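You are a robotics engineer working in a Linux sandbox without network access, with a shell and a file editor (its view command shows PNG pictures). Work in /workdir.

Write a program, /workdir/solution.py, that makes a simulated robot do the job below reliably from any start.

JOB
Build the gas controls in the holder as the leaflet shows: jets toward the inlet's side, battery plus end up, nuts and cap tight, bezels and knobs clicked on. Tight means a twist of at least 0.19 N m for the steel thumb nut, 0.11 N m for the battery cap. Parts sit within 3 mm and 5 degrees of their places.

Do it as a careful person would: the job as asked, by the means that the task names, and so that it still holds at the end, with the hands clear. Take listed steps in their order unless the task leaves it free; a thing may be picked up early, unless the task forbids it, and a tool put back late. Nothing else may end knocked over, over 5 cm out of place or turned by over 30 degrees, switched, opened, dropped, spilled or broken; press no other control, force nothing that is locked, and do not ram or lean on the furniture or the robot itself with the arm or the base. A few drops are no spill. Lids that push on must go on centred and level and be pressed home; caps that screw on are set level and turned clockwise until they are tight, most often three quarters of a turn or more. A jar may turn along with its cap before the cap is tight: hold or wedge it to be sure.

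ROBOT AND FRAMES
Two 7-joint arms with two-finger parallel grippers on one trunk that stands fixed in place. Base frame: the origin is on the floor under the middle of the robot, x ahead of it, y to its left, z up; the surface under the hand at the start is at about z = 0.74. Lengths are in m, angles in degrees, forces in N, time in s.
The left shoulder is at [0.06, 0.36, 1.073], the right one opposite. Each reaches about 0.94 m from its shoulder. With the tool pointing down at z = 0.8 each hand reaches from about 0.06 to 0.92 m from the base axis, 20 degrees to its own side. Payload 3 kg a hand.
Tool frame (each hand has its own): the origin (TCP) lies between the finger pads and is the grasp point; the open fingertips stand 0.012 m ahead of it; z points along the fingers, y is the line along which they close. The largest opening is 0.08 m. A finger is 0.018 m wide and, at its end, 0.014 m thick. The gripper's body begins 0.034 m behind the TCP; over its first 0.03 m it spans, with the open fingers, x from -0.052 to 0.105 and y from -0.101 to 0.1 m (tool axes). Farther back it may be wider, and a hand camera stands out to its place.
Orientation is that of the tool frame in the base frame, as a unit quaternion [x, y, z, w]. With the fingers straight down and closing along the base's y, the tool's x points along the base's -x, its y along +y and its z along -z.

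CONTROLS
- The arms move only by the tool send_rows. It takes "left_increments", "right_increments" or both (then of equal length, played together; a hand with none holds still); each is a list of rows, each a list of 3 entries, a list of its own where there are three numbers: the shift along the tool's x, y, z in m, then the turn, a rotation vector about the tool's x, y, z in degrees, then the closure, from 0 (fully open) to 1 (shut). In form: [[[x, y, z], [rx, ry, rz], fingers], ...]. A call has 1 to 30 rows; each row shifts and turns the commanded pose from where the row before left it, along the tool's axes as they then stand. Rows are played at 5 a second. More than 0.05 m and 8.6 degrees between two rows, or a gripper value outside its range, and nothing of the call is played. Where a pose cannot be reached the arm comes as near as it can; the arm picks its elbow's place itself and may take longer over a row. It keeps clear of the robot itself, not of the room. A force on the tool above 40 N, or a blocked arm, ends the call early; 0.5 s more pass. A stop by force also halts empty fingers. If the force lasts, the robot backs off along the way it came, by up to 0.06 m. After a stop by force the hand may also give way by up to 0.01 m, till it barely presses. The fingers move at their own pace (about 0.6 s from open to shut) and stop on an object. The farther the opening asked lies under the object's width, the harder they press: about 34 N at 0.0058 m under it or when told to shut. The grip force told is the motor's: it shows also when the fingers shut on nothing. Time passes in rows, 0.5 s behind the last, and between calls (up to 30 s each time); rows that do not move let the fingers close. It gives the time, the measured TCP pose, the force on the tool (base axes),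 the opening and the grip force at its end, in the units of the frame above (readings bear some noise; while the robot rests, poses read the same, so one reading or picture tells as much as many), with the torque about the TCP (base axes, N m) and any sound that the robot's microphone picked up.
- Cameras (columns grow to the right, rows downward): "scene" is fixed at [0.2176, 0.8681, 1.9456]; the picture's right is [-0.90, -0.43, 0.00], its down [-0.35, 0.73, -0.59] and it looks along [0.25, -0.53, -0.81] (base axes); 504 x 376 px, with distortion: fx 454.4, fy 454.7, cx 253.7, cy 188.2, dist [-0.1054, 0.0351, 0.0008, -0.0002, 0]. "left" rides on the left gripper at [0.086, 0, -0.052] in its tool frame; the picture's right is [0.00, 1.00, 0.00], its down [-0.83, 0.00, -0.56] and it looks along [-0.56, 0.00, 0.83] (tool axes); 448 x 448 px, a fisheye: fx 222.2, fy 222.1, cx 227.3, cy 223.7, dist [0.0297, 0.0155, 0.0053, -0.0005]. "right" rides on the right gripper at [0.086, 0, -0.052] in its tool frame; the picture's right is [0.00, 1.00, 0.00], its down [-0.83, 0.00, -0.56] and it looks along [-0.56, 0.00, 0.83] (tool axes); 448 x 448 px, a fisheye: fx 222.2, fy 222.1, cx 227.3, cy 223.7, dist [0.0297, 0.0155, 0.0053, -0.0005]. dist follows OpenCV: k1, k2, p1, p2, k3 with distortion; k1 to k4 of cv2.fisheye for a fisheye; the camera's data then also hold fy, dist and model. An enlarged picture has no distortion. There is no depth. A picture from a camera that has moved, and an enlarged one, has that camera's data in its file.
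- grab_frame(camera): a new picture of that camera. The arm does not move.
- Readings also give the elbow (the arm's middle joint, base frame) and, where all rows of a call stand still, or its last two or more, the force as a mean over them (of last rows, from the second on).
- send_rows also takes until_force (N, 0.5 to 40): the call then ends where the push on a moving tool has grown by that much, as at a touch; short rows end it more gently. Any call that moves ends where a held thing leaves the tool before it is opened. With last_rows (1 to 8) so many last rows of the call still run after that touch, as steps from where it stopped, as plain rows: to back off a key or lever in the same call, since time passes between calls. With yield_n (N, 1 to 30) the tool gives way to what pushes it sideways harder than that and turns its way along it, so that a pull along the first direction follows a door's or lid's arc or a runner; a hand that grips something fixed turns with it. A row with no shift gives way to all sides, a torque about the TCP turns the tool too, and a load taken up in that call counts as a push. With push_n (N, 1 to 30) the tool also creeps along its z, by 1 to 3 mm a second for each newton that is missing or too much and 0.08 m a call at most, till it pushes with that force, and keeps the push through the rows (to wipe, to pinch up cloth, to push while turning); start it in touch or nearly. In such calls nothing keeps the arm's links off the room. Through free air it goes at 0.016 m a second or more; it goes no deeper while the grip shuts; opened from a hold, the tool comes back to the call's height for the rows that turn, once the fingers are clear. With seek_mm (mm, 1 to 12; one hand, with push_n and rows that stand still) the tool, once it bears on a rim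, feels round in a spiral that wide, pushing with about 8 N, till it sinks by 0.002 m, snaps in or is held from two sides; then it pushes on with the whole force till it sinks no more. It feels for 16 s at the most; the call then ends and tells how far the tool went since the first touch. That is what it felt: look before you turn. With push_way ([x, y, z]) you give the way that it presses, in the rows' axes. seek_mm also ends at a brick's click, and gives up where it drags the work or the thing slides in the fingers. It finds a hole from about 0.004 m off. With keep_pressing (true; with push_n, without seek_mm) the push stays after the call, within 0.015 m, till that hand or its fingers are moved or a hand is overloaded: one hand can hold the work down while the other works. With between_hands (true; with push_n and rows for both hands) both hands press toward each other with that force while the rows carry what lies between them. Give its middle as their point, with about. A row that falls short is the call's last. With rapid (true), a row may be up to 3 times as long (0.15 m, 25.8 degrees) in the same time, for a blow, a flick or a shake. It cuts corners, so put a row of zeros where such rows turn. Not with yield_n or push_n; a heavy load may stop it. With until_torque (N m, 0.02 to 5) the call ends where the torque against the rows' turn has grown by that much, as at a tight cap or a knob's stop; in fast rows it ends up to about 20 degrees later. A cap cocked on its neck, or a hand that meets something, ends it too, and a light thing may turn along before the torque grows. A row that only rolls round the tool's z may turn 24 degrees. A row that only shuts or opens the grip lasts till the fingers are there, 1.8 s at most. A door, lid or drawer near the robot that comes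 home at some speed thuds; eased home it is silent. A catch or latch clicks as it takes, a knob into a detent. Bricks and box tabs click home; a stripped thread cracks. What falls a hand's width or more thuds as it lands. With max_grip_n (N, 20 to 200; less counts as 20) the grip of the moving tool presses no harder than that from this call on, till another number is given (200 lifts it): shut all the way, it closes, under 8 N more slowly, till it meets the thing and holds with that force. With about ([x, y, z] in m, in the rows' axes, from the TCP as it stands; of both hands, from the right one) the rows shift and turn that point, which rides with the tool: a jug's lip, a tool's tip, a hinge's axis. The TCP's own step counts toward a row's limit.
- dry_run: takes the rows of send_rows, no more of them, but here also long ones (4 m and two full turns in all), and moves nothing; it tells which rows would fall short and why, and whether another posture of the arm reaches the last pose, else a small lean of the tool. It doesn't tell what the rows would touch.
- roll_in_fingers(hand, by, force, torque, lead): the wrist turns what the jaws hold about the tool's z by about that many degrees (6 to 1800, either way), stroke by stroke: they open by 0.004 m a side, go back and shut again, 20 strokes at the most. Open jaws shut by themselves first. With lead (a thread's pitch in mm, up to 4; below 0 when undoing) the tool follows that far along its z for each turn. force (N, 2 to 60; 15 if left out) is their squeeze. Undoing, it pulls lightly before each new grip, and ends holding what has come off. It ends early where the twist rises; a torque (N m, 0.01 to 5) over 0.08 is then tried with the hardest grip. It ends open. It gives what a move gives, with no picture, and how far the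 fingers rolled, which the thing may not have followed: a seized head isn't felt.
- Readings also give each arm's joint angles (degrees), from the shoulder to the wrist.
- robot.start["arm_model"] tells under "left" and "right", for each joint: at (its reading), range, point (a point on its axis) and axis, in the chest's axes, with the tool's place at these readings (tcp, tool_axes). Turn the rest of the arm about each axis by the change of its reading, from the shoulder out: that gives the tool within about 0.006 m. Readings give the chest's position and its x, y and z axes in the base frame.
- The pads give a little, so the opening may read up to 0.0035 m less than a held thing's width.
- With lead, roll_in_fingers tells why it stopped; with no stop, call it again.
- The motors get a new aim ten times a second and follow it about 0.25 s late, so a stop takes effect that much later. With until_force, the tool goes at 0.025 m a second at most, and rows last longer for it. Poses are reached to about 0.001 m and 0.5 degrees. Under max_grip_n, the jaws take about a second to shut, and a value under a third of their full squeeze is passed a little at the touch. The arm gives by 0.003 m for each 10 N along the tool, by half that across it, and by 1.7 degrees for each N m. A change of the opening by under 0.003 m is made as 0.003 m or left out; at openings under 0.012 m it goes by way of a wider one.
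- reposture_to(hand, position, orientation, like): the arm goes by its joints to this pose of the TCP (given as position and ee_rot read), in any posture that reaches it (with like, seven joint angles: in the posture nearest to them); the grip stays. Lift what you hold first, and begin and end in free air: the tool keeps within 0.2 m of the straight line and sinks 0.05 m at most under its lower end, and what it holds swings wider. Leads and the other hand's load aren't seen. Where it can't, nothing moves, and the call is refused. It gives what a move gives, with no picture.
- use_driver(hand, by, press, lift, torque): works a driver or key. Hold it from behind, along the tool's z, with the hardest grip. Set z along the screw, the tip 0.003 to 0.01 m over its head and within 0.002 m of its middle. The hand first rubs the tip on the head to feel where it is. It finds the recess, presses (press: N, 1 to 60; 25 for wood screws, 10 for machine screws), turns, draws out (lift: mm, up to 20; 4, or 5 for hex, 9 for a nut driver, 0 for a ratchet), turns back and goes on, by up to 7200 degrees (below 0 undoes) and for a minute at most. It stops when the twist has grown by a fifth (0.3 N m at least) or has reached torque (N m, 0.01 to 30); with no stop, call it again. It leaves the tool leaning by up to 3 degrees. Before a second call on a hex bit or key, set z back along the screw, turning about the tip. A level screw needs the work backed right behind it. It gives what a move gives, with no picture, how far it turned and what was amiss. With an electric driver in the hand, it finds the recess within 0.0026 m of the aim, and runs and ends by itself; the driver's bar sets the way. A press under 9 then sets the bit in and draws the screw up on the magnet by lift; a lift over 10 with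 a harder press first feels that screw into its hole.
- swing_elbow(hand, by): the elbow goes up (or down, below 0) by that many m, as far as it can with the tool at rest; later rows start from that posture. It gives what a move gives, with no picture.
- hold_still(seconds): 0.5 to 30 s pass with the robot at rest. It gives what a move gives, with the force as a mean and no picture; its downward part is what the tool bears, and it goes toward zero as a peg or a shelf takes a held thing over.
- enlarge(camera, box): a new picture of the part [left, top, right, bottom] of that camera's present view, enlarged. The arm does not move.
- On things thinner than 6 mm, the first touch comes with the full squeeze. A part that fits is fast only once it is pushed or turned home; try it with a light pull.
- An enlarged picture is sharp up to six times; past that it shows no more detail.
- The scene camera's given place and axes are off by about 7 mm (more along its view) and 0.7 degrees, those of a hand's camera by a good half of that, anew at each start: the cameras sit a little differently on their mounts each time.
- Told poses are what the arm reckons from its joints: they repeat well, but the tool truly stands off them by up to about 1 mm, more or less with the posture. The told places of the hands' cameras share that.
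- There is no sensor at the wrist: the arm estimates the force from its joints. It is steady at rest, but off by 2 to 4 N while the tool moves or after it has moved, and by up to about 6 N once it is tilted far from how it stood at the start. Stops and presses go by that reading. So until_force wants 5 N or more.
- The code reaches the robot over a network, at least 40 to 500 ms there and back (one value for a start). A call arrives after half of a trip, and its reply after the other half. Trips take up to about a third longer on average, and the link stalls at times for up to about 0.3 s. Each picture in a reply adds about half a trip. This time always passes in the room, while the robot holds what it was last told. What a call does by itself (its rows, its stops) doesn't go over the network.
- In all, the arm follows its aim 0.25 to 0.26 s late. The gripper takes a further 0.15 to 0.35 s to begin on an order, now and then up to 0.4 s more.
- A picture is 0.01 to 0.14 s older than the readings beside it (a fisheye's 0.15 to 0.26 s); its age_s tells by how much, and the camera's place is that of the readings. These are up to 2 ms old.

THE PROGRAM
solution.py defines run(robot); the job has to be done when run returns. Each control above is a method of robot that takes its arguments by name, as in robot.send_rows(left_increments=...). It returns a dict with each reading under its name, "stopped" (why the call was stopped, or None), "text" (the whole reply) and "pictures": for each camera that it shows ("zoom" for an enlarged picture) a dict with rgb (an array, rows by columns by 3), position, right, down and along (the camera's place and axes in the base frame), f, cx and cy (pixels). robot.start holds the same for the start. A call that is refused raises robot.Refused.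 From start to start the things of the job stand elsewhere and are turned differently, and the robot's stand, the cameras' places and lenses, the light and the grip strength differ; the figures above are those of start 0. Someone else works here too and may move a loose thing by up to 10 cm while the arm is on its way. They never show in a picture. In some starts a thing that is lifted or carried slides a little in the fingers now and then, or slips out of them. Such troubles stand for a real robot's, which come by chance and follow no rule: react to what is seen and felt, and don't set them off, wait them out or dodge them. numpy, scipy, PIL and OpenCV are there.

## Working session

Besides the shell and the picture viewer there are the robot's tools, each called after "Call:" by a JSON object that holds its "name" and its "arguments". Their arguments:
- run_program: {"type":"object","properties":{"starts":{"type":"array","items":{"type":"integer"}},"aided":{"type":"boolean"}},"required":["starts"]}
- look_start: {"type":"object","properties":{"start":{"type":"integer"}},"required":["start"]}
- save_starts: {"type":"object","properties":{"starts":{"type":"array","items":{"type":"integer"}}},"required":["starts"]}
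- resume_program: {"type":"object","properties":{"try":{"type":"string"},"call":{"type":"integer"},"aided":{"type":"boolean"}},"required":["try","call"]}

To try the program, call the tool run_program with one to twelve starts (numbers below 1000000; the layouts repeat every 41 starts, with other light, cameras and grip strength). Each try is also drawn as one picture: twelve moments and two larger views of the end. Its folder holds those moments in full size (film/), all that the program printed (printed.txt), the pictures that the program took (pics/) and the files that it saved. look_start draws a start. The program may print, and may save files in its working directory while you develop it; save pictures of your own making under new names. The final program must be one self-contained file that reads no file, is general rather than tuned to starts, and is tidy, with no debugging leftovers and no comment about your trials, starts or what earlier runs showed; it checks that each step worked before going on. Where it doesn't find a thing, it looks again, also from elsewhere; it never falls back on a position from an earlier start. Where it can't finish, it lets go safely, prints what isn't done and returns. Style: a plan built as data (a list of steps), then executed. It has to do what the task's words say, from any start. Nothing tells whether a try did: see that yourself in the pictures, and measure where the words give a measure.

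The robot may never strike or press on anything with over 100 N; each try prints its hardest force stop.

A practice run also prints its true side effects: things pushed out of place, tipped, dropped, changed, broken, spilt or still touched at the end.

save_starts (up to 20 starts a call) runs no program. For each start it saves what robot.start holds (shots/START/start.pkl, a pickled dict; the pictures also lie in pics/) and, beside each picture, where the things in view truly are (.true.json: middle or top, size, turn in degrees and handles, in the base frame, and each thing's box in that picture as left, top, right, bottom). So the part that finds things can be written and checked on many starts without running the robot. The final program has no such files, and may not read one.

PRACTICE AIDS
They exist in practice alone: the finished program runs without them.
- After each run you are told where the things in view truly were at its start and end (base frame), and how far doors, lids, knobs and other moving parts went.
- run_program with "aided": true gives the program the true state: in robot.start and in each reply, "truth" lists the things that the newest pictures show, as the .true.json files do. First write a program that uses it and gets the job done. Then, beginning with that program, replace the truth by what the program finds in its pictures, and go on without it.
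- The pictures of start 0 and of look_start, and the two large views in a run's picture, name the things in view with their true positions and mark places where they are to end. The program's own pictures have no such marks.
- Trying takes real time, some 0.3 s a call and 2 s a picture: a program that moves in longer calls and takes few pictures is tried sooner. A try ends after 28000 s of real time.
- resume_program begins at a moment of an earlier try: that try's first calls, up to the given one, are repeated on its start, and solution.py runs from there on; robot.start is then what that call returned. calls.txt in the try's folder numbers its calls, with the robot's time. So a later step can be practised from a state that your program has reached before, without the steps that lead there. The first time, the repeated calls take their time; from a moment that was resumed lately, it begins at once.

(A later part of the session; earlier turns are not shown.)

```bash
cd /workdir && cat src/40_arm.py
```

```text
# ---------------------------------------------------------------- an arm with its hand and camera

DOWN = turn("y", 180)
CAMERA = shift(0.0864, 0, -0.052) @ turn("z", 90) @ turn("x", -34.21)
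OPEN = 0.08


class Trouble(Exception):
    """A step did not go as planned."""


def twist_and_swing(t):
    """A tool's orientation as a turn about the vertical (degrees) and then a lean (rotation vector)."""
    lean = swing(-UP, t[:3, 2])
    return heading(-(lean[:3, :3].T @ t[:3, 0])), rotation_vector(lean)


class Kinematics:
    """The arm's joints, for judging many poses at once."""

    def __init__(self, start, hand):
        model = start["arm_model"][hand]
        chest = pose(start["chest position"], np.array(start["chest axes"]).T)
        self.zero = np.radians(model["at"])
        self.limits = np.radians(model["range"])
        self.points = apply(chest, model["point"])
        self.axes = unit(np.array(model["axis"]) @ chest[:3, :3].T)
        self.tool = chest @ pose(model["tcp"], np.array(model["tool_axes"]).T)
        self.shoulder = self.points[0]
        self.side = self.axes[0, 2]

    def forward(self, q):
        """Tool poses, and each joint's point and axis, for joint angles q (n, 7)."""
        t = np.tile(np.eye(4), (len(q), 1, 1))
        points, axes = [], []
        for j in range(7):
            points.append(t[:, :3, :3] @ self.points[j] + t[:, :3, 3])
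            axes.append(t[:, :3, :3] @ self.axes[j])
            step = np.tile(np.eye(4), (len(q), 1, 1))
            step[:, :3, :3] = Rotation.from_rotvec(np.outer(q[:, j] - self.zero[j], self.axes[j])).as_matrix()
            step[:, :3, 3] = self.points[j] - step[:, :3, :3] @ self.points[j]
            t = t @ step
        return t @ self.tool, np.stack(points, 1), np.stack(axes, 1)

    def solve(self, goals):
        """Elbow-up joint angles for the poses, and whether they reach them within the joints' ranges."""
        goals = np.asarray(goals)
        out = goals[:, :3, 3] - self.shoulder
        q = np.tile(np.radians([0, 10, 0, 105, 0, 65, 0.0]), (len(goals), 1))
        q[:, 0] = self.side * np.arctan2(out[:, 1], out[:, 0])
        q[:, 6] = q[:, 0] - self.side * np.arctan2(-goals[:, 1, 1], goals[:, 0, 1]) - self.side * np.pi / 2
        rest = np.array([0, 0, 0.3, 0, 0, 0, 0])
        for _ in range(24):
            t, points, axes = self.forward(q)
            turns = Rotation.from_matrix(goals[:, :3, :3] @ t[:, :3, :3].transpose(0, 2, 1)).as_rotvec()
            error = np.c_[goals[:, :3, 3] - t[:, :3, 3], 0.3 * turns]
            if np.abs(error).max() < 0.2 * MM:
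                break
            jacobian = np.concatenate([np.cross(axes, t[:, None, :3, 3] - points), 0.3 * axes], 2)
            normal = jacobian @ jacobian.transpose(0, 2, 1) + np.diag(1e-4 + rest ** 2)
            step = np.linalg.solve(normal, jacobian @ error[..., None] - (rest ** 2 * q)[..., None])[..., 0]
            q = q + step / np.maximum(np.abs(step).max(1, keepdims=True) / 0.5, 1)
            q[:, 3] = np.maximum(q[:, 3], np.radians(31))
        middle = self.limits[6].mean()
        q[:, 6] = (q[:, 6] - middle + np.pi) % (2 * np.pi) - np.pi + middle
        inside = ((q > self.limits[:, 0] + 0.06) & (q < self.limits[:, 1] - 0.06)).all(1)
        clear_of_trunk = (goals[:, 0] @ CAMERA[:, 3] > 0.26) & (goals[:, 0, 3] > 0.26)
        return q, inside & clear_of_trunk & (np.linalg.norm(error, axis=1) < 0.5 * MM)

    def wrist_points(self, q):
        """For each posture, points on the skin of the wrist's bend."""
        _, points, axes = self.forward(q)
        ball = unit(np.array(list(product((-1, 0, 1), repeat=3)))) * 0.06
        return np.concatenate([(points[:, 5] + side * axes[:, 5])[:, None] + ball for side in (-0.05, 0.05)], 1)


class Arm:
    """Moves one hand, keeps track of its commanded pose and of what it holds, and takes its pictures."""

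    def __init__(self, robot, hand):
        self.robot, self.hand = robot, hand
        self.kinematics = Kinematics(robot.start, hand)
        self.lens = robot.start["pictures"][hand]
        self.mount, self.grey = np.eye(4), np.median(self.lens["rgb"], axis=(0, 1))
        self.aim = View(self.lens).told @ inverse(CAMERA)
        self.reply, self.bias = robot.start, np.zeros(3)
        self.opening = OPEN
        self.held = None
        self.rest = pose((0.36, np.sign(self.kinematics.shoulder[1]) * 0.52, 1.1)) @ DOWN

    def read(self, name):
        return np.array(self.reply[f"{self.hand}_{name}"], float)

    @property
    def measured(self):
        return pose(self.read("position") + self.bias, Rotation.from_quat(self.read("ee_rot")).as_matrix())

    @property
    def gap(self):
        return float(self.read("finger_gap"))

    def reaches(self, poses):
        return self.kinematics.solve(poses)[1]

    def rows(self, poses):
        rows, last = [], self.aim
        for t in poses:
            step = inverse(last) @ t
            closure = float(np.clip(1 - self.opening / OPEN, 0, 1))
            rows.append([step[:3, 3].tolist(), np.degrees(rotation_vector(step)).tolist(), closure])
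            last = t
        return {f"{self.hand}_increments": rows}

    def follow(self, poses, **options):
        """Play the poses as rows. Gives the reason of a stop, or None."""
        for first in range(0, len(poses), 30):
            batch = poses[first:first + 30]
            self.reply = self.robot.send_rows(**self.rows(batch), **options)
            self.aim = batch[-1]
            if self.reply["stopped"] or "push_n" in options or "is now the measured" in self.reply["text"]:
                self.aim = self.measured
            if self.reply["stopped"]:
                return self.reply["stopped"]
        return None

    def command(self, control, **options):
        """Run one of the robot's own motions."""
        self.reply = getattr(self.robot, control)(hand=self.hand, **options)
        self.aim = self.measured

    def path(self, goals, step=0.04, degrees=8.0):
        """Poses from the commanded one through the goals, turning the way round that the wrist allows."""
        q, _ = self.kinematics.solve([self.aim, *goals])
        q[0] = np.radians(self.read("joint angles"))
        wrist = np.degrees(q[:, 0] - q[:, 6]) * self.kinematics.side
        poses = []
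        for a, b, expected in zip([self.aim, *goals], goals, np.diff(wrist)):
            (twist, lean), (twist_b, lean_b) = twist_and_swing(a), twist_and_swing(b)
            by = wrap(twist_b - twist)
            by = expected + wrap(by - expected) if abs(by) > 15 or abs(expected) > 270 else by
            sweep = abs(by) + np.degrees(np.linalg.norm(lean_b - lean))
            count = int(max(1, np.ceil(distance(a, b) / step), np.ceil(sweep / degrees)))
            for k in np.arange(1, count + 1) / count:
                leaning = pose(a[:3, 3] + k * (b[:3, 3] - a[:3, 3]), cv2.Rodrigues(lean + k * (lean_b - lean))[0])
                poses.append(leaning @ turn("z", twist + k * by) @ DOWN)
        return poses

    def move(self, *goals, step=0.04):
        """Go through the goals in free air, and come to rest at the last."""
        for way in (goals, goals[-1:]):
            stopped = self.follow(self.path(way, step) + [goals[-1]] * 3)
            if not stopped and distance(self.measured, goals[-1]) < 3 * MM:
                return
            self.aim = self.measured
            if stopped:
                break
        raise Trouble(f"the {self.hand} hand did not get there ({stopped or 'out of reach'})")

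    def home_in(self, goal, way):
        """Come to a pose along a direction, in ever shorter legs, each of which makes up for the error of the last."""
        for left in (9, 5, 2, 0):
            leg = pose(-way * left * MM) @ goal
            if self.follow(self.path([leg], 4 * MM) + [leg], until_force=9):
                raise Trouble(f"the {self.hand} hand met something")
            if left:
                self.aim = self.measured

    def press(self, depth, force, step=1.5 * MM):
        """Go down by depth at most, till the push has grown by force. Tells whether it did."""
        count = int(np.ceil(depth / step))
        poses = [shift(0, 0, -depth * k / count) @ self.aim for k in range(1, count + 1)]
        return bool(self.follow(poses, until_force=force))

    def set_opening(self, opening):
        self.opening = opening
        self.follow([self.aim] * 5)

    def faces(self, point):
        return angle_between(apply(inverse(self.aim @ CAMERA), point), UP) < 56

    def look(self, point, half):
        """An enlarged picture that spans half metres to each side of the point."""
        local = apply(inverse(self.aim @ CAMERA @ self.mount), point)
        flat = (local[:2] + [[-half, 0], [half, 0]]) / max(local[2], 0.02)
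        reach = np.maximum(np.linalg.norm(flat, axis=1, keepdims=True), 1e-9)
        angle = np.arctan(reach)
        bent = angle * np.polyval([*self.lens["dist"][::-1], 1], angle ** 2)
        (left, a), (right, b) = flat / reach * bent * self.lens["f"] + (self.lens["cx"], self.lens["cy"])
        left, row = np.clip([left, (a + b) / 2 - 8], 0, self.lens["rgb"].shape[0] - 41)
        box = [left, row, np.clip(right, left + 40, self.lens["rgb"].shape[1] - 1), row + 16]
        view = View(self.robot.enlarge(camera=self.hand, box=list(map(float, box)))["pictures"]["zoom"], self.mount, self.grey)
        view.blockers = gripper(view.tool, max(self.gap, self.held.width if self.held else 0))
        self.bias += 0.15 * (view.tool - self.measured)[:3, 3]
        return view
```

```bash
cd /workdir && cat src/50_planning.py
```

```text
# ---------------------------------------------------------------- planning grasps and ways

BACK_OFF = 0.045
MOST_LEAN = 56
LEAST_ROOM = 1.2 * MM


def clearance(points, things, most=0.02):
    """About how far the points keep from the table and the things."""
    least = min(most, points[:, 2].min() - TABLE)
    low, high = points.min(0), points.max(0)
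    for thing in things:
        shape, middle = thing.shape, thing.middle
        if np.linalg.norm(middle - np.clip(middle, low, high)) < shape.radius + most:
            local = apply(inverse(thing.at), points)
            near = ((local > shape.low - most) & (local < shape.high + most)).all(1)
            if near.any():
                least = min(least, shape.depth(local[near]).min())
    return least


def hand_points(tool, opening):
    return np.vstack([apply(at, shape.skin) for shape, at in [*gripper(tool, opening), (WRIST, tool)]])


@dataclass(eq=False)
class Hold:
    """A way to hold a thing: the tool's pose in the thing's frame, and how far it slants off the thing's axis."""
    thing: Thing
    tool: np.ndarray
    width: float
    slant: float = 0.0
    cost: float = 0.0
    opening: float = OPEN

    def carried(self, tool):
        """The thing as it is when the tool is at this pose."""
        return Thing(self.thing.kind, tool @ inverse(self.tool))

    def fits(self, gap):
        """Whether shut jaws that stand this far apart have the thing between them."""
        return -4.5 * MM < gap - self.width < 1.5 * MM


def holds(thing, slants):
    """All ways to hold a thing from above with one of these slants, the best first."""
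    level = heading(thing.at[2, :2]) if thing.tilt > 5 else 0.0
    found = []
    for grip in thing.kind.grips:
        for spin, slant in product(grip.turns or level + np.arange(0, 360, 15), slants):
            tool = shift(grip.x * MM, 0, grip.z * MM) @ turn("z", spin) @ turn("y", slant) @ DOWN
            _, roll, rise = (thing.at @ tool)[2, :3]
            lean = np.degrees(np.arccos(np.clip(-rise, -1, 1)))
            if lean < MOST_LEAN and abs(roll) < 0.45:
                cost = grip.cost + lean / 25 + abs(roll) * 6
                out = thing.at[2, :3] if slant else UP
                found += [Hold(thing, pose(out * higher * MM) @ tool, grip.width * MM, slant, cost + extra)
                          for higher, extra in ((0, 0), (3, 0.3), (5.5, 0.8), (8, 2), (10, 4))]
    return sorted(found, key=lambda hold: hold.cost)


def crowding(room):
    """The cost of working with little room."""
    return np.inf if room < LEAST_ROOM else max(0.0, 3.5 - room / MM) ** 2 / 2 + max(0.0, 8 - room / MM) / 8


def hand_cost(arm, tool, opening, things):
    """The cost of having the hand at a pose, by the room that it has there."""
    cost = crowding(clearance(hand_points(tool, opening), things, 8 * MM))
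    if cost < np.inf:
        q, reached = arm.kinematics.solve([tool, tool @ shift(0, 0, -BACK_OFF)])
        if not reached.all() or clearance(arm.kinematics.wrist_points(q)[0], things) < 5 * MM:
            return np.inf
    return cost


def pick_cost(arm, hold, things):
    """The cost of taking a thing this way; sets the opening to come with."""
    own = hand_points(hold.tool, hold.width)
    own = own[(np.linalg.norm(own - hold.thing.shape.middle, axis=1) < hold.thing.shape.radius)]
    if hold.thing.shape.depth(own).min(initial=0) < -0.3 * MM:
        return np.inf
    tool, costs = hold.thing.at @ hold.tool, {}
    for spare, extra in ((0.014, 0.0), (0.007, 1.0)):
        opening = min(hold.width + spare, OPEN)
        costs[opening] = extra + hand_cost(arm, tool, opening, things)
        if costs[opening] <= 1.0:
            break
    hold.opening = min(costs, key=costs.get)
    on_the_way = np.vstack([hand_points(tool @ shift(0, 0, -back), hold.opening) for back in (0.015, 0.03, BACK_OFF)])
    return costs[hold.opening] if clearance(on_the_way, [*things, hold.thing], 2 * MM) > MM else np.inf


@dataclass
class Transfer:
    """An arm takes a thing with a hold, and brings the tool to a pose."""
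    arm: Arm
    hold: Hold
    tool: np.ndarray
    cost: float


def cheapest(transfers, things, place_cost):
    """The best of the transfers once the room at both ends is counted in, or None."""
    best, picks = None, {}
    for transfer in sorted(transfers, key=lambda t: t.cost):
        if best and transfer.cost > best.cost - 0.5:
            break
        if transfer.hold not in picks:
            picks[transfer.hold] = pick_cost(transfer.arm, transfer.hold, things)
        transfer.cost += picks[transfer.hold]
        if transfer.cost < (best.cost if best else np.inf):
            transfer.cost += place_cost(transfer)
            if transfer.cost < (best.cost if best else np.inf):
                best = transfer
    return best


def reachable_holds(arm, thing, slants):
    found = holds(thing, slants)
    if np.linalg.norm((thing.middle - arm.kinematics.shoulder)[:2]) > 0.9 + thing.shape.radius or not found:
        return []
    return [hold for hold, reached in zip(found, arm.reaches([thing.at @ hold.tool for hold in found])) if reached]


def facing_cost(arm, tool):
    """The cost of a tool turned far from the way that the arm points."""
    return abs(wrap(twist_and_swing(tool)[0] - heading(tool[:3, 3] - arm.kinematics.shoulder))) / 180


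def plan_fitting(arms, thing, step, target, things):
    """A transfer that takes a thing straight to its place."""
    transfers = []
    for arm in arms:
        for hold in reachable_holds(arm, thing, step.slants):
            tools = [target @ hold.tool] if thing.kind.keyed else [
                target @ turn("z", spin - heading(hold.tool[:3, 1]) + 90) @ hold.tool for spin in step.spins]
            cost = hold.cost + facing_cost(arm, thing.at @ hold.tool)
            transfers += [Transfer(arm, hold, tool, cost + facing_cost(arm, tool)) for tool in tools]
    transfers = [t for arm in arms for t in within_reach(arm, [t for t in transfers if t.arm is arm])]
    return cheapest(transfers, things,
                    lambda t: hand_cost(t.arm, shift(0, 0, step.let_go * MM) @ t.tool, t.hold.width + 0.01, things))


def within_reach(arm, transfers):
    reached = arm.reaches([transfer.tool for transfer in transfers]) if transfers else []
    return [transfer for transfer, ok in zip(transfers, reached) if ok]


def free_spots(arms, thing, holder, things):
    """Places on the table to put a thing down, each with its cost: roomy ones that both hands reach come first."""
    spots = []
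    for x, y in product(np.arange(-0.4, 0.41, 0.03), np.arange(-0.21, 0.2, 0.03)):
        spot = apply(holder, (x, y, 0))
        farthest = max(np.linalg.norm((spot - arm.kinematics.shoulder)[:2]) for arm in arms)
        if spot[0] > 0.33 and farthest < 0.76:
            room = min(other.shape.depth(apply(inverse(other.at), spot + np.outer((0.01, 0.03), UP))).min() for other in things)
            if room > min(thing.shape.radius, 0.04) + 0.012:
                spots.append((max(0.0, 0.11 - room) * 40 + max(0.0, farthest - 0.62) * 15, spot))
    chosen = []
    for cost, spot in sorted(spots, key=lambda s: s[0]):
        if all(np.linalg.norm(spot - other) > 0.05 for _, other in chosen):
            chosen.append((cost, spot))
    return chosen[:10]


def place_on_table(transfer, spots, things, useful):
    """Complete a transfer, of which only the tool's lean is known, with a spot and a turn. Gives the cost of that."""
    arm, hold = transfer.arm, transfer.hold
    body = hold.carried(transfer.tool)
    leaning = pose(-body.middle * (1, 1, 0) + UP * (TABLE - body.corners[:, 2].min())) @ transfer.tool
    if not spots or clearance(hand_points(leaning, hold.width + 0.01), []) < LEAST_ROOM:
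        return np.inf
    options = [(cost, pose(spot * (1, 1, 0)) @ turn("z", spin) @ leaning) for cost, spot in spots for spin in range(0, 360, 30)]
    reached = arm.reaches([tool for _, tool in options])
    options = [(cost + facing_cost(arm, tool), tool) for (cost, tool), ok in zip(options, reached) if ok]
    for cost, tool in sorted(options, key=lambda option: option[0])[:25]:
        body = hold.carried(tool)
        if clearance(body.skin + 0.01 * UP, things) > 8 * MM:
            cost += hand_cost(arm, tool, hold.width + 0.01, things)
            if cost < np.inf and useful(settled(body)):
                transfer.tool = tool
                return cost
    return np.inf


def plan_setting_down(arms, thing, holder, things, useful):
    """A transfer that stands a thing upright where it is handy, or, if it is upside down, lays it on its side."""
    spots, transfers, verdicts = free_spots(arms, thing, holder, things), [], {}
    roll = 90 if thing.tilt > 125 else 0
    for arm in arms:
        for hold in reachable_holds(arm, thing, np.arange(-180, 180, 5.0)):
            upright = hold.slant - np.sign(hold.slant) * roll
            for askew in (0, 4, 8, 12):
                lean = upright - np.sign(upright) * askew
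                if -41 < lean < MOST_LEAN and (askew == 0 or abs(upright) > 25):
                    cost = hold.cost + facing_cost(arm, thing.at @ hold.tool) + askew / 3 + abs(lean) / 25
                    transfers.append(Transfer(arm, hold, turn("y", lean) @ DOWN, cost))

    def known_to_be_useful(body):
        key = (*body.middle[:2].round(2), round(heading(body.at[:3, 0]) / 30) * thing.kind.keyed)
        if key not in verdicts:
            verdicts[key] = bool(roll or useful(body))
        return verdicts[key]

    return cheapest(transfers, things, lambda transfer: place_on_table(transfer, spots, things, known_to_be_useful))


def settled(thing):
    """A thing that was let go a little askew, as it comes to rest on the table."""
    axis = thing.at[:3, 2]
    at = about(thing.middle, swing(axis, UP if thing.tilt < 45 else unit(axis * (1, 1, 0)))) @ thing.at
    return Thing(thing.kind, shift(0, 0, TABLE - apply(at, thing.shape.corners)[:, 2].min()) @ at)


def room_along(arm, poses, things):
    """The least room that the hand and its load have at these poses."""
    opening, least = max(arm.gap, arm.opening), 0.02
    for tool in poses:
        points = hand_points(tool, opening)
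        if arm.held:
            points = np.vstack([points, apply(arm.held.carried(tool).at, arm.held.thing.shape.skin)])
        least = min(least, clearance(points, things))
    return least


def lowest_point(arm, tool):
    corners = [apply(at, shape.corners) for shape, at in [*gripper(tool, OPEN), (WRIST, tool)]]
    if arm.held:
        corners.append(apply(arm.held.carried(tool).at, arm.held.thing.shape.corners))
    return np.vstack(corners)[:, 2].min()


def eased(arm, tool, share):
    """A pose moved by a share of the way to where the arm is neither stretched nor folded."""
    out = (tool[:3, 3] - arm.kinematics.shoulder) * (1, 1, 0)
    by = unit(out) * np.clip(np.linalg.norm(out), 0.45, 0.62) - out
    by[0] = max(by[0], 0.45 - tool[0, 3])
    return pose(share * by) @ tool


def routes(arm, goal):
    """Ways to a goal, as lists of poses to pass: the straight one if it is short, then ever higher and wider ones."""
    start = arm.aim
    if distance(start, goal) < 0.16 and np.linalg.norm(rotation_vector(inverse(start) @ goal)) < 0.3:
        yield [goal]
    for height in (0.09, 0.135, 0.17, 0.22, 0.28):
        a, b = (shift(0, 0, max(0.0, TABLE + height - lowest_point(arm, t))) @ t for t in (start, goal))
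        yield [a, b, goal]
        for share in (0.3, 1.0):
            easy_a, easy_b = eased(arm, a, share), eased(arm, b, share)
            yield [easy_a, easy_b, goal]
            yield [a, pose(easy_b[:3, 3], a[:3, :3]), easy_b, goal]
            yield [a, easy_a, pose(easy_a[:3, 3], b[:3, :3]), b, goal]
            yield [a, easy_a, easy_b, b, goal]


def plan_route(arm, goal, things):
    """The first of the routes that is in reach and has room: little at its ends, if need be, and more between them."""
    ends = [(end, room_along(arm, [end], things) - 2 * MM) for end in (arm.aim, goal)]
    for route in routes(arm, goal):
        poses = arm.path(route, 0.02, 5)
        q, reached = arm.kinematics.solve(poses)
        if reached[2:].all() and clearance(np.vstack(arm.kinematics.wrist_points(q)), things) > 2 * MM:
            wanted = [min(0.012, *(room + max(0.0, distance(tool, end) - 0.05) / 5 for end, room in ends)) for tool in poses]
            if all(room_along(arm, [tool], things) > least for tool, least in zip(poses, wanted)):
                return route
    raise Trouble(f"no clear way for the {arm.hand} hand")


def sight(point, offset, yaw, lean):
    """The tool's pose that puts its camera at an offset from a point."""
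    attitude = turn("z", yaw) @ turn("y", lean) @ DOWN
    return pose(point + offset - apply(attitude, CAMERA[:3, 3])) @ attitude


def vantages(arm, point, height, things, first=(-0.05, 0.0)):
    """Poses from which the camera sees a point well: one near the offset first, then each well apart from the others."""
    options = []
    for x, y, yaw, lean in product(np.arange(-1.2, 0.4, 0.2), np.arange(-0.8, 0.9, 0.2), (-45, 0, 45), (-25, 0, 20)):
        offset = np.array([x, y, 1.0]) * height
        tool = sight(point, offset, yaw, lean)
        aside = angle_between((tool @ CAMERA)[:3, 2], -offset)
        if aside < 24:
            options.append((tool, offset[:2], aside / 600 + abs(yaw) / 2000 + abs(lean) / 2000))
    options = [option for option, reached in zip(options, arm.reaches([tool for tool, _, _ in options])) if reached]
    used = []

    def cost(option):
        _, offset, extra = option
        if not used:
            return extra + np.linalg.norm(offset - first)
        return extra + 0.4 * np.linalg.norm(offset) - min(np.linalg.norm(offset - used, axis=1).min(), 0.6 * height)

    while True:
        best = next((option for option in sorted(options, key=cost) if room_along(arm, option[:1], things) > 0.015), None)
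        if not best:
            raise Trouble(f"the {arm.hand} hand finds no place to look from")
        used.append(best[1])
        yield best[0]


def viewpoints(arm, tool, point, things):
    """Two poses from which to see a point that the tool is to work at: one well apart, one just short of the tool's."""
    near = tool @ shift(0, 0, -BACK_OFF)
    for offset in ((-0.08, 0, -0.11), (-0.04, 0.07, -0.1), (-0.04, -0.07, -0.1), (0, 0.08, -0.08), (0, -0.08, -0.08),
                   (-0.04, 0, -0.13), (0.03, 0.09, -0.12), (0.03, -0.09, -0.12), (0, 0, -0.13), (0, 0, -0.09)):
        far = tool @ shift(*offset)
        if arm.reaches([far])[0] and room_along(arm, [far], things) > 0.012:
            return far, near
    return next(vantages(arm, point, 0.2, things)), near
```

```bash
cd /workdir && cat src/60_bench.py src/70_skills.py
```

```text
# ---------------------------------------------------------------- knowing where everything is

class Bench:
    """The two arms, and what is known of the things on the table."""

    def __init__(self, robot):
        self.arms = [Arm(robot, hand) for hand in HANDS]
        self.things = []
        self.holder = None

    def others(self, *things):
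        return [thing for thing in self.things if thing not in things]

    def nearest_arm(self, point):
        return min(self.arms, key=lambda arm: np.linalg.norm(point - arm.kinematics.shoulder))

    def missing(self, kinds=(MANIFOLD, STRIP, *SMALL_PARTS)):
        return [kind for kind in kinds if sum(thing.kind is kind for thing in self.things) < kind.count]

    def travel(self, arm, goal):
        """Bring a hand to a pose by a clear way, with the other hand at rest."""
        for other in self.arms:
            if other is not arm and goal is not arm.rest and distance(other.aim, other.rest) > 0.01:
                self.travel(other, other.rest)
        arm.move(*plan_route(arm, goal, self.others(arm.held and arm.held.thing)))
        if abs(arm.read("joint angles")[2]) > 35 and lowest_point(arm, goal) > TABLE + 0.08:
            arm.command("swing_elbow", by=0.2)
            arm.move(goal)

    def find_holder(self):
        """Find the holder by its two blue seats."""
        for (x, y), arm in product(((0.6, 0.04), (0.6, 0.25), (0.6, -0.2), (0.45, 0.0), (0.8, 0.0)), self.arms):
            centre = np.array([x, y, TABLE])
            self.travel(arm, next(vantages(arm, centre, 0.45, [])))
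            view = arm.look(centre, 0.36)
            view.grey = arm.grey = np.median(view.rgb, axis=(0, 1))
            blue = view.has_paint(np.indices(view.rgb.shape[:2]).T, "blue").T
            _, _, sizes, middles = cv2.connectedComponentsWithStats(blue.T.astype(np.uint8))
            seats = view.on_level(middles[1:][sizes[1:, cv2.CC_STAT_AREA] > 100], TABLE + 0.032)
            for a, b in product(seats, seats):
                if a[1] > b[1] and abs(np.linalg.norm(a - b) - 2 * SEAT * MM) < 0.025:
                    guess = pose(((a + b) / 2 * (1, 1, 0)) + TABLE * UP) @ turn("z", heading(b - a))
                    match = find_flat(HOLDER, 12 * MM, guess, 0.02, np.arange(-3, 3.1, 1), [view], [])
                    if match.support > 0.25 and match.likeness > 0.6:
                        self.holder = Thing(HOLDER, match.thing.at, loose=False)
                        self.things.append(self.holder)
                        return
        raise Trouble("the holder was not found")

    def calibrate(self, arm):
        """Find how the hand's camera sits, from pictures of the nearer seat."""
        side = np.sign(arm.kinematics.shoulder[1])
        seat, views = apply(self.holder.at, (-side * SEAT * MM, 0, 0.03)), []
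        for yaw, lean, slope in ((0, -25, 0), (0, 0, 5), (0, 22, 35), (60, 0, 30), (-50, -22, 10), (-70, 15, 35),
                                 (-140, 0, 30), (-150, -20, 5)):
            offset = apply(turn("z", yaw * side) @ turn("y", -slope), 0.24 * UP)
            tool = sight(seat, offset, yaw * side, lean)
            tool = shift(0, 0, max(0.0, TABLE + 0.11 - lowest_point(arm, tool))) @ tool
            if arm.reaches([tool])[0]:
                self.travel(arm, tool)
                views.append(arm.look(seat, 0.055))
        arm.mount, at, support = fit_mount(HOLDER.shape, self.holder.at, views)
        if support < 0.25:
            raise Trouble(f"the {arm.hand} camera does not see the holder clearly")
        self.holder.at = at

    def patches(self):
        return [apply(self.holder.at, (x, y, 0)) for x in (-0.45, -0.15, 0.15, 0.45)
                for y in ((-0.12, 0.2) if x in (-0.45, 0.15) else (0.2, -0.12))]

    def find_large_things(self, kinds, first=(-0.05, 0.0)):
        views = []
        for centre in self.patches():
            arm = self.nearest_arm(centre)
            self.travel(arm, next(vantages(arm, centre, 0.36, self.things, first)))
            views.append((arm, arm.look(centre, 0.21)))
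        for arm in self.arms:
            grey = np.median([view.rgb[::4, ::4] for seer, view in views if seer is arm], axis=(0, 1, 2))
            arm.grey[:] = grey
            for view in [view for seer, view in views if seer is arm]:
                view.grey = grey
        for kind in kinds:
            level, near, reach, turns = LARGE_THINGS[kind]
            match = find_flat(kind, level * MM, self.holder.at @ near, reach, turns, [view for _, view in views], self.things)
            if match.good:
                match.thing.loose = bool(kind.grips)
                self.things.append(match.thing)

    def scan(self, centre, half=0.2, least=0.022, first=(-0.05, 0.0)):
        """Look over a patch of the table from two places, and add the missing parts that lie there."""
        arm = self.nearest_arm(centre)
        here, there = islice(vantages(arm, centre, 0.24 + half / 2, self.things, first), 2)
        self.travel(arm, here)
        wide = arm.look(centre, half)
        for thing in [t for t in self.things if t.loose and t.kind in SMALL_PARTS]:
            blockers = self.others(thing)
            if wide.shows(thing.corners, blockers).mean() > 0.9:
                match = judge(thing.kind, thing.at, [wide], blockers, (1.5, 0.7), (0, 1))
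                if match.support < 0.25 or match.likeness < 0.45 or distance(match.thing.at, thing.at) > 4 * MM:
                    self.things.remove(thing)
        spots = [spot for spot in unexplained(wide, self.things, self.holder.at, least) if np.abs(spot - centre).max() < half * 0.85]
        if not spots or not self.missing(SMALL_PARTS):
            return
        views = [arm.look(spot, 0.062) for spot in spots]
        self.travel(arm, there)
        for spot, view in zip(spots, views):
            taken = any(t.shape.depth(apply(inverse(t.at), spot[None]))[0] < 4 * MM for t in self.things if t.loose)
            if not taken and self.missing(SMALL_PARTS):
                match = identify(spot, SMALL_PARTS, [view, arm.look(spot, 0.062)], self.things)
                if match and match.good:
                    self.note(match.thing)

    def note(self, thing):
        """Add a thing to the list, unless it is on it already."""
        inside = apply(thing.at, (thing.shape.skin + thing.shape.middle) / 2)
        if all((other.shape.depth(apply(inverse(other.at), inside)) < 0).mean() < 0.2 for other in self.things):
            self.things.append(thing)

    def search(self, kind, rounds=3):
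        """Look over the whole table for a missing kind, each round from elsewhere and for fainter signs."""
        for least, first in ((0.018, (-0.05, 0.0)), (0.01, (-0.12, 0.12)), (0.006, (-0.12, -0.12)))[:rounds]:
            if kind in LARGE_THINGS and self.missing([kind]):
                self.find_large_things([kind], first)
            for centre in self.patches():
                if kind in SMALL_PARTS and self.missing([kind]):
                    self.scan(centre, least=least, first=first)

    def survey(self):
        self.find_holder()
        for arm in self.arms:
            self.calibrate(arm)
        self.find_large_things(list(LARGE_THINGS))
        for centre in self.patches():
            self.scan(centre)


# For each: the height of its face (mm), where on the bench it belongs, how far from there to look, and at what turns.
LARGE_THINGS = {STRIP: (20, shift(0, 0.03), 0.33, range(0, 360, 2)),
                MANIFOLD: (20, shift(0, 0.0), 0.33, range(0, 360, 2)),
                PEG_BOARD: (14, shift(-0.335, 0.02), 0.25, range(-46, 47, 2)),
                PLAIN_BOARD: (14, shift(0.335, 0.02), 0.25, range(-46, 47, 2)),
                LEAFLET: (0, shift(0, 0.28), 0.22, range(-20, 21))}


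# ---------------------------------------------------------------- handling loose things

class Handler(Bench):
    """Takes loose things, carries them and puts them down."""

    def views_from(self, arm, stops, point, half):
        views = []
        for stop in stops:
            self.travel(arm, stop)
            views.append(arm.look(point, half))
        return views

    def measure(self, arm, thing, tool, leaving=False):
        """Set a thing's pose right, on the way to the tool's pose or from it. Tells whether it was there."""
        point, others = thing.middle if thing.kind in SMALL_PARTS else tool[:3, 3], self.others(thing)
        stops = viewpoints(arm, tool, point, self.things)
        views = self.views_from(arm, stops[::-1] if leaving else stops, point, min(thing.shape.radius + 0.012, 0.13))
        match = judge(thing.kind, refit(thing.shape, thing.at, views, blockers=others)[0], views, others, WIDTHS[-1:])
        trace("measure", thing, match, views)
        if match.good:
            thing.at = match.thing.at
            if thing.tilt < 2.5:
                upright = about(thing.middle, swing(thing.at[:3, 2], UP)) @ thing.at
                thing.at = fit(thing.shape, upright, views, WIDTHS[-2:], (0, 1, 2, 5), others)[0]
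        return match.good

    def lose(self, thing):
        """Take a thing off the list, and look for it round the place where it was."""
        self.things.remove(thing)
        if thing.kind in SMALL_PARTS:
            self.scan(thing.middle * (1, 1, 0) + TABLE * UP, 0.17)
        self.search(thing.kind, rounds=1)

    def take(self, arm, hold):
        thing = hold.thing
        arm.opening = hold.opening
        if not self.measure(arm, thing, thing.at @ hold.tool):
            self.lose(thing)
            raise Trouble(f"the {thing.kind.name} is not where it was")
        tool = thing.at @ hold.tool
        if clearance(hand_points(tool, hold.opening), self.things) < 0.2 * MM or not arm.reaches([tool])[0]:
            raise Trouble(f"the {thing.kind.name} has to be taken another way")
        arm.home_in(tool, tool[:3, 2])
        hold.tool = hold.tool @ pose(apply(inverse(tool), arm.measured[:3, 3]) * (1, 0, 1))
        trace("grasp", arm, tool)
        arm.set_opening(0.0)
        if not hold.fits(arm.gap):
            self.let_go(arm, hold.opening)
            self.lose(thing)
            raise Trouble(f"the {thing.kind.name} was not gripped")
        arm.held = hold
        trace("gripped", self, arm)
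        arm.move(shift(0, 0, 0.006) @ tool, shift(0, 0, 0.04) @ tool, step=0.006)
        if thing.kind not in SMALL_PARTS:
            self.look_at_load(arm)

    def look_at_load(self, arm):
        """Find how the held thing sits in the fingers, in case it has slid or sags."""
        hold, small = arm.held, arm.held.thing.kind in SMALL_PARTS
        shape, expected = hold.thing.shape, hold.carried(arm.measured)
        if small:
            views = [arm.look(expected.middle, shape.radius + 0.008)]
        else:
            points = apply(expected.at, [(hold.tool[0, 3] + x, 0, 0.02) for x in (-0.13, -0.05, 0.045)])
            views = [arm.look(point, 0.05) for point in points if arm.faces(point)]
        tool = views[0].tool
        expected = hold.carried(tool)
        at, support = refit(shape, expected.at, views, (0, 1, 2, 4, 5) if small else EVERY_WAY, axes=tool[:3, :3], widest=8)
        trace("load", arm, views, at, support)
        if support < 0.35 or not hold.fits(arm.gap):
            raise Trouble(f"the {hold.thing.kind.name} is not in the fingers as it was")
        seen = Thing(hold.thing.kind, at)
        if small and np.linalg.norm(seen.middle - expected.middle) < 2 * MM and angle_between(at[:3, 2], expected.at[:3, 2]) < 2:
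            at = expected.at @ turn("z", heading((inverse(expected.at) @ at)[:3, 0]) * seen.kind.keyed)
        hold.tool = inverse(at) @ tool

    def let_go(self, arm, opening):
        arm.held = None
        arm.set_opening(opening)
        arm.move(arm.aim @ shift(0, 0, -BACK_OFF), step=0.012)

    def put_down(self, arm, tool):
        """Put what the hand holds on the table."""
        hold = arm.held
        self.travel(arm, shift(0, 0, 0.025) @ tool)
        arm.press(0.025 + 0.008, 5, 2 * MM)
        hold.thing.at = hold.carried(arm.measured).at
        if hold.thing.corners[:, 2].min() < TABLE + 3 * MM and min(hold.thing.tilt, abs(hold.thing.tilt - 90)) < 15:
            hold.thing.at = settled(hold.thing).at
        self.let_go(arm, min(hold.width + 0.01, OPEN))
        if not self.measure(arm, hold.thing, tool, leaving=True):
            self.lose(hold.thing)

    def relocate(self, thing, useful=lambda thing: True):
        """Move a thing to a free spot, upright if that can be done. Tells whether a way was found."""
        transfer = plan_setting_down(self.arms, thing, self.holder.at, self.others(thing), useful)
        if transfer:
            trace("relocate", transfer)
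            self.take(transfer.arm, transfer.hold)
            self.put_down(transfer.arm, transfer.tool)
        return bool(transfer)

    def empty_hands(self):
        """After trouble: put back what a hand still holds, and look for what it has lost."""
        for arm in [arm for arm in self.arms if arm.held]:
            hold = arm.held
            arm.set_opening(0.0)
            if hold.fits(arm.gap):
                self.put_down(arm, hold.thing.at @ hold.tool)
            else:
                hold.thing.at, arm.held = hold.carried(arm.measured).at, None
                arm.set_opening(OPEN)
                self.lose(hold.thing)


def trace(*_):
    pass
```

```bash
cd /workdir && cat src/80_build.py; cat dev/go.py dev/rec.py dev/trace.py dev/fix.py
```

```text
# ---------------------------------------------------------------- building

@dataclass(frozen=True)
class Step:
    """A part goes to a place on an earlier one. Heights are in mm above that place."""
    name: str
    kind: Kind
    on: str
    place: tuple
    entry: float
    marks: tuple = ((0, 0, 0),)
    slack: float = 1.5
    let_go: float = 0.0
    fasten: str = None
    spins: tuple = (0, 180)
    slants: tuple = (0,)


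class Builder(Handler):
    """Carries out steps."""

    def __init__(self, robot):
        super().__init__(robot)
        self.built = {}

    def target(self, step):
        return self.built[step.on].at @ pose(np.array(step.place) * MM)

    def spares(self, kind):
        return [thing for thing in self.things if thing.loose and thing.kind is kind]

    def carry_out(self, step):
        """Work at a step till it is done or the tries are used up. Tells whether it is done."""
        for _ in range(TRIES):
            try:
                self.empty_hands()
                self.advance(step)
            except Trouble as trouble:
                print(f"{step.name}: {trouble}")
            if step.name in self.built:
                return True
            trace("mark", self)
        return False

    def advance(self, step):
        """Fit the step's part, or else make one move that brings that nearer."""
        if not self.spares(step.kind):
            self.search(step.kind)
        spares, target = self.spares(step.kind), self.target(step)
        if not spares:
            raise Trouble(f"no {step.kind.name} was found")

        def fitting(thing, things):
            return plan_fitting(self.arms, thing, step, target, things)

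        transfers = [transfer for transfer in (fitting(thing, self.others(thing)) for thing in spares) if transfer]
        best = min(transfers, key=lambda transfer: transfer.cost, default=None)
        for thing in self.others(best and best.hold.thing):
            if thing.loose and lies_under(thing, Thing(step.kind, target)) and self.relocate(thing):
                return
        if best:
            return self.fit_in(step, best)
        fixed = [thing for thing in self.things if not thing.loose]
        for thing in spares:
            transfer = fitting(thing, fixed)
            if transfer and any(self.relocate(other) for other in crowders(transfer, self.others(thing))):
                return
        for thing in spares:
            if self.relocate(thing, lambda moved: fitting(moved, fixed)):
                return
        for thing in spares:
            transfer = plan_setting_down(self.arms, thing, self.holder.at, fixed, lambda moved: True)
            if transfer and any(self.relocate(other) for other in crowders(transfer, self.others(thing))):
                return
        raise Trouble(f"no way to take a {step.kind.name} was found")

    def aim_at(self, arm, step, tool):
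        """Measure, with the hand that is to work there, the part that carries the step's part."""
        base, views = self.built[step.on], []
        for mark in step.marks:
            point = apply(self.target(step), np.array(mark) * MM)
            stops = islice(vantages(arm, point, 0.19, self.things), 2) if mark[0] else viewpoints(arm, tool, point, self.things)
            views += self.views_from(arm, stops, point, 0.03)
        at, support = refit(base.shape, base.at, views, (0, 1, 2, 5) if len(step.marks) > 1 else SHIFTS, self.others(base))
        trace("aim", step, base, at, support, views, self)
        if support < 0.25:
            raise Trouble(f"its place on the {base.kind.name} is not seen")
        base.at = at

    def fit_in(self, step, transfer):
        arm, hold, thing = transfer.arm, transfer.hold, transfer.hold.thing
        trace("fit", step, transfer)
        spin = inverse(self.target(step)) @ transfer.tool @ inverse(hold.tool)
        self.aim_at(arm, step, shift(0, 0, min(step.entry, 15) * MM) @ transfer.tool)
        self.take(arm, hold)
        seat = self.target(step) @ spin
        hovers = [shift(0, 0, (step.entry + above) * MM) @ seat @ hold.tool for above in range(14, 60, 4)]
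        hover = next((tool for tool in hovers if room_along(arm, [tool], self.others(thing)) > 0.01), hovers[-1])
        self.travel(arm, hover)
        self.look_at_load(arm)
        self.insert(arm, step, seat @ hold.tool, hover)
        thing.at = seat
        if step.fasten:
            getattr(self, step.fasten)(arm, step, seat)
        self.let_go(arm, min(hold.width + 0.01, OPEN))
        if not self.measure(arm, thing, seat @ hold.tool, leaving=True):
            self.lose(thing)
            raise Trouble("it is not seen in its place")
        trace("placed", step, self.target(step), thing)
        thing.loose = False
        self.built[step.name] = thing

    def insert(self, arm, step, goal, hover):
        """Lower the held part into its place, feeling for the hole if it stops on the rim."""
        def height():
            return (arm.measured[2, 3] - goal[2, 3]) / MM

        arm.home_in(shift(0, 0, (step.entry + 1) * MM) @ goal, -UP)
        trace("say", arm, "entry", goal)
        floor = step.let_go or -5
        arm.press((height() - floor) * MM, 7)
        trace("say", arm, "p7", goal)
        if height() > step.slack:
            arm.follow([arm.aim] * 5, push_n=10, seek_mm=3)
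            trace("say", arm, "seek", goal)
            arm.aim = shift(0, 0, -3 * MM) @ arm.measured
            arm.follow([shift(0, 0, 3 * MM) @ arm.aim] * 2)
            arm.press(max(height() - floor, 1) * MM, 10)
            trace("say", arm, "p10", goal)
        if height() > step.slack:
            arm.move(hover, step=4 * MM)
            raise Trouble("it does not go in")

    def screw(self, arm, step, seat):
        goal = seat @ arm.held.tool
        arm.held = None
        for _ in range(6):
            arm.command("roll_in_fingers", by=720, force=20, torque=0.26 if step.kind is NUT else 0.16, lead=1.5)
            trace("say", arm, "roll", goal, 300)
            keep("r", [arm.look(seat[:3, 3], 0.03)], [(step.kind.shape, seat)])
            if "twist" in arm.reply["text"] or "tight" in arm.reply["text"]:
                break

    def click(self, arm, step, seat):
        goal = seat @ arm.held.tool
        for force in (12, 20, 30):
            arm.press(0.018, force, MM)
            trace("say", arm, f"p{force}", goal, 100)

    def press_home(self, arm, step, seat):
        self.let_go(arm, arm.held.width + 0.008)
        goal = pose(apply(seat, (0, 0, 0.014 + 0.012)), arm.aim[:3, :3])
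        arm.opening = 0.02
        arm.move(shift(0, 0, 0.02) @ goal)
        arm.press(0.022, 6)
        trace("say", arm, "touch", goal)
        for force in (12, 20, 30):
            arm.press(0.018, force, MM)
            trace("say", arm, f"p{force}", goal, 100)


def lies_under(thing, part):
    """Whether a thing is on or right beside the patch that a part is to cover."""
    local = apply(inverse(part.at), thing.skin)[:, :2]
    return ((local > part.shape.low[:2] - 0.012) & (local < part.shape.high[:2] + 0.012)).all(1).any()


def crowders(transfer, things):
    """The loose things that leave the hand too little room at either end of a transfer."""
    hold = transfer.hold
    points = np.vstack([hand_points(tool @ shift(0, 0, -back), hold.opening)
                        for tool in (hold.thing.at @ hold.tool, transfer.tool) for back in (0, 0.02, BACK_OFF)])
    points = points[points[:, 2] > TABLE + 5 * MM]
    return [thing for thing in things if thing.loose and clearance(points, [thing]) < 4 * MM]


TRIES = 4
ENDS = ((-160, 0, 15), (160, 0, 15))
ANY_SIDE = (0, 90, 180, 270)
PLAN = [
    Step("manifold", MANIFOLD, "holder", (0, 0, 27.4), 16, ENDS),
    *[Step(f"valve {n}", VALVE, "manifold", (x, 0, 20), 14.5) for n, x in enumerate(PORTS, 1)],
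    *[Step(f"spacer {n}", SPACER, "manifold", (x, 0, 20), 48, ((0, 0, 30),), spins=ANY_SIDE) for n, x in enumerate(STUDS, 1)],
    Step("strip", STRIP, "manifold", (0, 0, 37.4), 13, ENDS, slants=range(-40, 41, 10)),
    *[Step(f"nut {n}", NUT, "manifold", (x, 0, 58), 10, ((0, 0, 5),), 11, fasten="screw") for n, x in enumerate(STUDS, 1)],
    Step("battery", BATTERY, "strip", (TUBE, 0, 2), 43, ((0, 0, 35),), 14, 6),
    Step("cap", CAP, "strip", (TUBE, 0, 26), 20, ((0, 0, 12),), 17, fasten="screw"),
    *[Step(f"bezel {n}", BEZEL, "strip", (x, 0, 14.6), 6.5, ((0, 0, 6),), 5.5, 3.5, "press_home") for n, x in enumerate(PORTS, 1)],
    *[Step(f"knob {n}", KNOB, f"valve {n}", (0, 0, 47), 16, ((0, 0, 8),), 12, fasten="click") for n in (1, 2, 3)],
]
def run(robot):
    if RESUME: robot, b = restore(robot, *RESUME, Builder)
    else: robot = Rec(robot); b = Builder(robot)
    DEV['rec'] = robot; DEV['more'] = MORE
    if RESUME and os.path.exists('/workdir/dev/fix.py'): exec(open('/workdir/dev/fix.py').read(), globals(), locals())
    out = sys.stdout; sys.stdout = open('full.txt', 'w', buffering=1)
    try:
        if not RESUME:
            b.survey(); print('missing', [k.name for k in b.missing()])
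            for t in b.things: print(t.kind.name, t.middle.round(4), 'tilt %.0f yaw %.0f' % (t.tilt, heading(t.at[:3, 0])))
        b.built.setdefault('holder', b.holder); trace('mark', b)
        for step in PLAN[:UPTO]:
            if step.name not in b.built:
                if not b.carry_out(step): print('FAILED', step.name, file=out); break
                trace('mark', b)
    except Exception: traceback.print_exc(file=sys.stdout); traceback.print_exc(limit=-2, file=out)
    sys.stdout = out
    print('built', len(b.built) - 1, 'real %.0f' % (time.time() - robot.t0)); robot.save()


import pickle, os, glob, time, traceback, sys
np.set_printoptions(suppress=True, linewidth=200, precision=4)
class Rec:
    """dev: records all replies; can first replay the replies of an earlier try"""
    def __init__(s, robot, replay=None, upto=0):
        s._r = robot; s.log = []; s.Refused = robot.Refused if robot else RuntimeError; s.old = []; s.upto = 0; s.t0 = time.time()
        s.start = robot.start if robot else None; s.states = {}
        if replay:
            s.old = pickle.load(open(replay, 'rb')); s.upto = upto or len(s.old) - 1; s.start = s.unpack(s.old[0][2])
        s.log.append(('start', {}, s.pack(s.start)))
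    @staticmethod
    def pack(r):
        r = dict(r); r['pictures'] = {k: {**p, 'rgb': cv2.imencode('.png', p['rgb'])[1]} for k, p in r.get('pictures', {}).items()}; return r
    @staticmethod
    def unpack(r):
        r = dict(r); r['pictures'] = {k: {**p, 'rgb': cv2.imdecode(p['rgb'], 1)} for k, p in r.get('pictures', {}).items()}; return r
    @property
    def n(s): return len(s.log) - 1
    def __getattr__(s, name):
        def call(**k):
            i = len(s.log)
            if i <= s.upto:
                assert s.old[i][0] == name, f'replay differs at {i}: {s.old[i][0]} vs {name}'
                s.log.append(s.old[i]); return s.unpack(s.old[i][2])
            if s._r is None: raise SystemExit('end of replay')
            r = getattr(s._r, name)(**k); s.log.append((name, k, s.pack(r)))
            return r
        return call
    def mark(s, bench):
        s.states[s.n] = dict(things=[(t.kind.name, t.at.copy(), t.loose) for t in bench.things],
            built={k: bench.things.index(t) for k, t in getattr(bench, 'built', {}).items() if t in bench.things},
            arms=[dict(mount=a.mount, grey=a.grey, aim=a.aim, opening=a.opening, bias=a.bias.copy(), reply={k: v for k, v in a.reply.items() if k != 'pictures'}) for a in bench.arms])
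    def save(s, **more):
        if s._r is not None:
            pickle.dump(s.log, open('log.pkl', 'wb')); pickle.dump(s.states, open('states.pkl', 'wb'))
            for k, v in more.items(): pickle.dump(v, open(k + '.pkl', 'wb'))
KINDS = {k.name: k for k in (HOLDER, PEG_BOARD, PLAIN_BOARD, LEAFLET, MANIFOLD, STRIP, *SMALL_PARTS)}
def restore(robot, run, n, cls=None, offline=False):
    """dev: a bench as it was after call n of a run"""
    d = f'/workdir/runs/{run}/'
    rec = Rec(robot, d + 'log.pkl', n); rec.log = rec.old[:n + 1]
    if offline: rec.upto = len(rec.old) - 1
    states = pickle.load(open(d + 'states.pkl', 'rb')); st = states[n]; rec.states = {k: v for k, v in states.items() if k <= n}
    bench = (cls or Bench)(rec)
    bench.things = [Thing(KINDS[k], at, loose) for k, at, loose in st['things']]; bench.holder = bench.things[0]
    bench.built = {k: bench.things[i] for k, i in st['built'].items()}
    for a, v in zip(bench.arms, st['arms']): a.__dict__.update(v)
    return rec, bench


def dpose(a, b):
    d = inverse(a) @ b
    return '%s mm %s deg' % ((d[:3, 3] * 1000).round(2), np.degrees(rotation_vector(d)).round(2))
def overlay(view, items, scale=1):
    im = cv2.resize(view.rgb[:, :, ::-1].copy(), None, fx=scale, fy=scale, interpolation=cv2.INTER_CUBIC)
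    for k, (shape, at, *bl) in enumerate(items):
        p, t = view.outline(shape, at, 1, *bl)
        for u in ((view.project(p) + 0.5) * scale - 0.5 if len(p) else []):
            cv2.circle(im, (int(round(u[0] * 16)), int(round(u[1] * 16))), 14, [(0, 255, 0), (255, 0, 255), (255, 255, 0), (0, 0, 255)][k % 4], -1, cv2.LINE_AA, 4)
    return im
DEV = {}
def keep(tag, views, items):
    if DEV['rec']._r is not None:
        for i, v in enumerate(views): cv2.imwrite('o_%04d_%s%d.jpg' % (DEV['rec'].n, tag, i), overlay(v, items))
def trace(tag, *a):
    n = DEV['rec'].n
    if tag == 'measure':
        thing, match, views = a
        print(n, 'measure', thing.kind.name, match.thing.middle, 'tilt %.1f sup %.2f like %.2f' % (match.thing.tilt, match.support, match.likeness), dpose(thing.at, match.thing.at))
        keep('m', views, [(thing.shape, match.thing.at)])
    elif tag == 'grasp':
        print(n, tag, a[0].hand, 'err', dpose(a[1], a[0].measured))
    elif tag == 'load':
        arm, views, at, support = a; view = views[0]
        c = arm.held.thing.shape.middle
        pr = view.tool @ inverse(arm.held.tool)
        print(n, 'load gap %.1f sup %.2f' % (arm.gap * 1000, support), 'd', ((apply(at, c) - apply(pr, c)) @ view.tool[:3, :3] * 1000).round(2), np.degrees(rotation_vector(at @ inverse(pr)) @ view.tool[:3, :3]).round(2))
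        keep('l', views, [(arm.held.thing.shape, at)])
    elif tag == 'gripped':
        arm = a[1]; th = arm.held.thing
        if DEV.get('more'): arm.look(th.middle if th.kind in SMALL_PARTS else apply(arm.measured, (0.03, 0, 0)), min(th.shape.radius + 0.008, 0.07))
    elif tag == 'say':
        say(*a)
    elif tag == 'mark':
        if not any(x.held for x in a[0].arms): DEV['rec'].mark(a[0]); print('MARK', n, 't %.0f' % (time.time() - DEV['rec'].t0))
    elif tag in ('fit', 'relocate'):
        t = a[-1]; g = t.hold.thing.at @ t.hold.tool
        print(f'== {n} {tag} {a[0].name if tag == "fit" else t.hold.thing.kind.name} {t.arm.hand} cost {t.cost:.1f} from {t.hold.thing.middle.round(3)} tilt {t.hold.thing.tilt:.0f} hold {(t.hold.tool[:3,3]*1000).round(1)} slant {t.hold.slant} yaw {twist_and_swing(g)[0]:.0f} lean {angle_between(g[:3,2],-UP):.0f} -> {t.tool[:3,3].round(3)} yaw {twist_and_swing(t.tool)[0]:.0f} lean {angle_between(t.tool[:3,2],-UP):.0f}')
    elif tag == 'aim':
        step, base, at, support, views, b = a
        print(n, 'aim', dpose(base.at, at), 'sup %.2f' % support); keep('a', views, [(base.shape, at, b.others(base))])
    elif tag == 'placed':
        print(n, 'placed', a[0].name, dpose(a[1], a[2].at))
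    else:
        print(n, tag, *a)
def say(arm, tag, ref=None, w=24):
    r = arm.reply
    print(DEV['rec'].n, tag, 'at', ((arm.measured[:3, 3] - ref[:3, 3]) * 1000).round(2) if ref is not None else '', 'F', arm.read('wrist_force'), 'T', arm.read('ft_torque'), 'gap', arm.gap,
          [l.replace('the force on the tool changed by as much as was asked; the commanded pose now lies on the row','force').replace('stopped in row','stop')[:w] for l in r['text'].split('\n') if not l.startswith(('left_', 'right_', 't:', 'chest', 'left joints', 'right joints'))])
if RESUME == ('016_start26', 363):
    b.things = [t for t in b.things if not (t.kind in SMALL_PARTS and t.loose and t.tilt > 80)]
    b.things.append(Thing(SPACER, pose((0.501, 0.362, 0.74))))
    PLAN[:] = PLAN[-3:]
```

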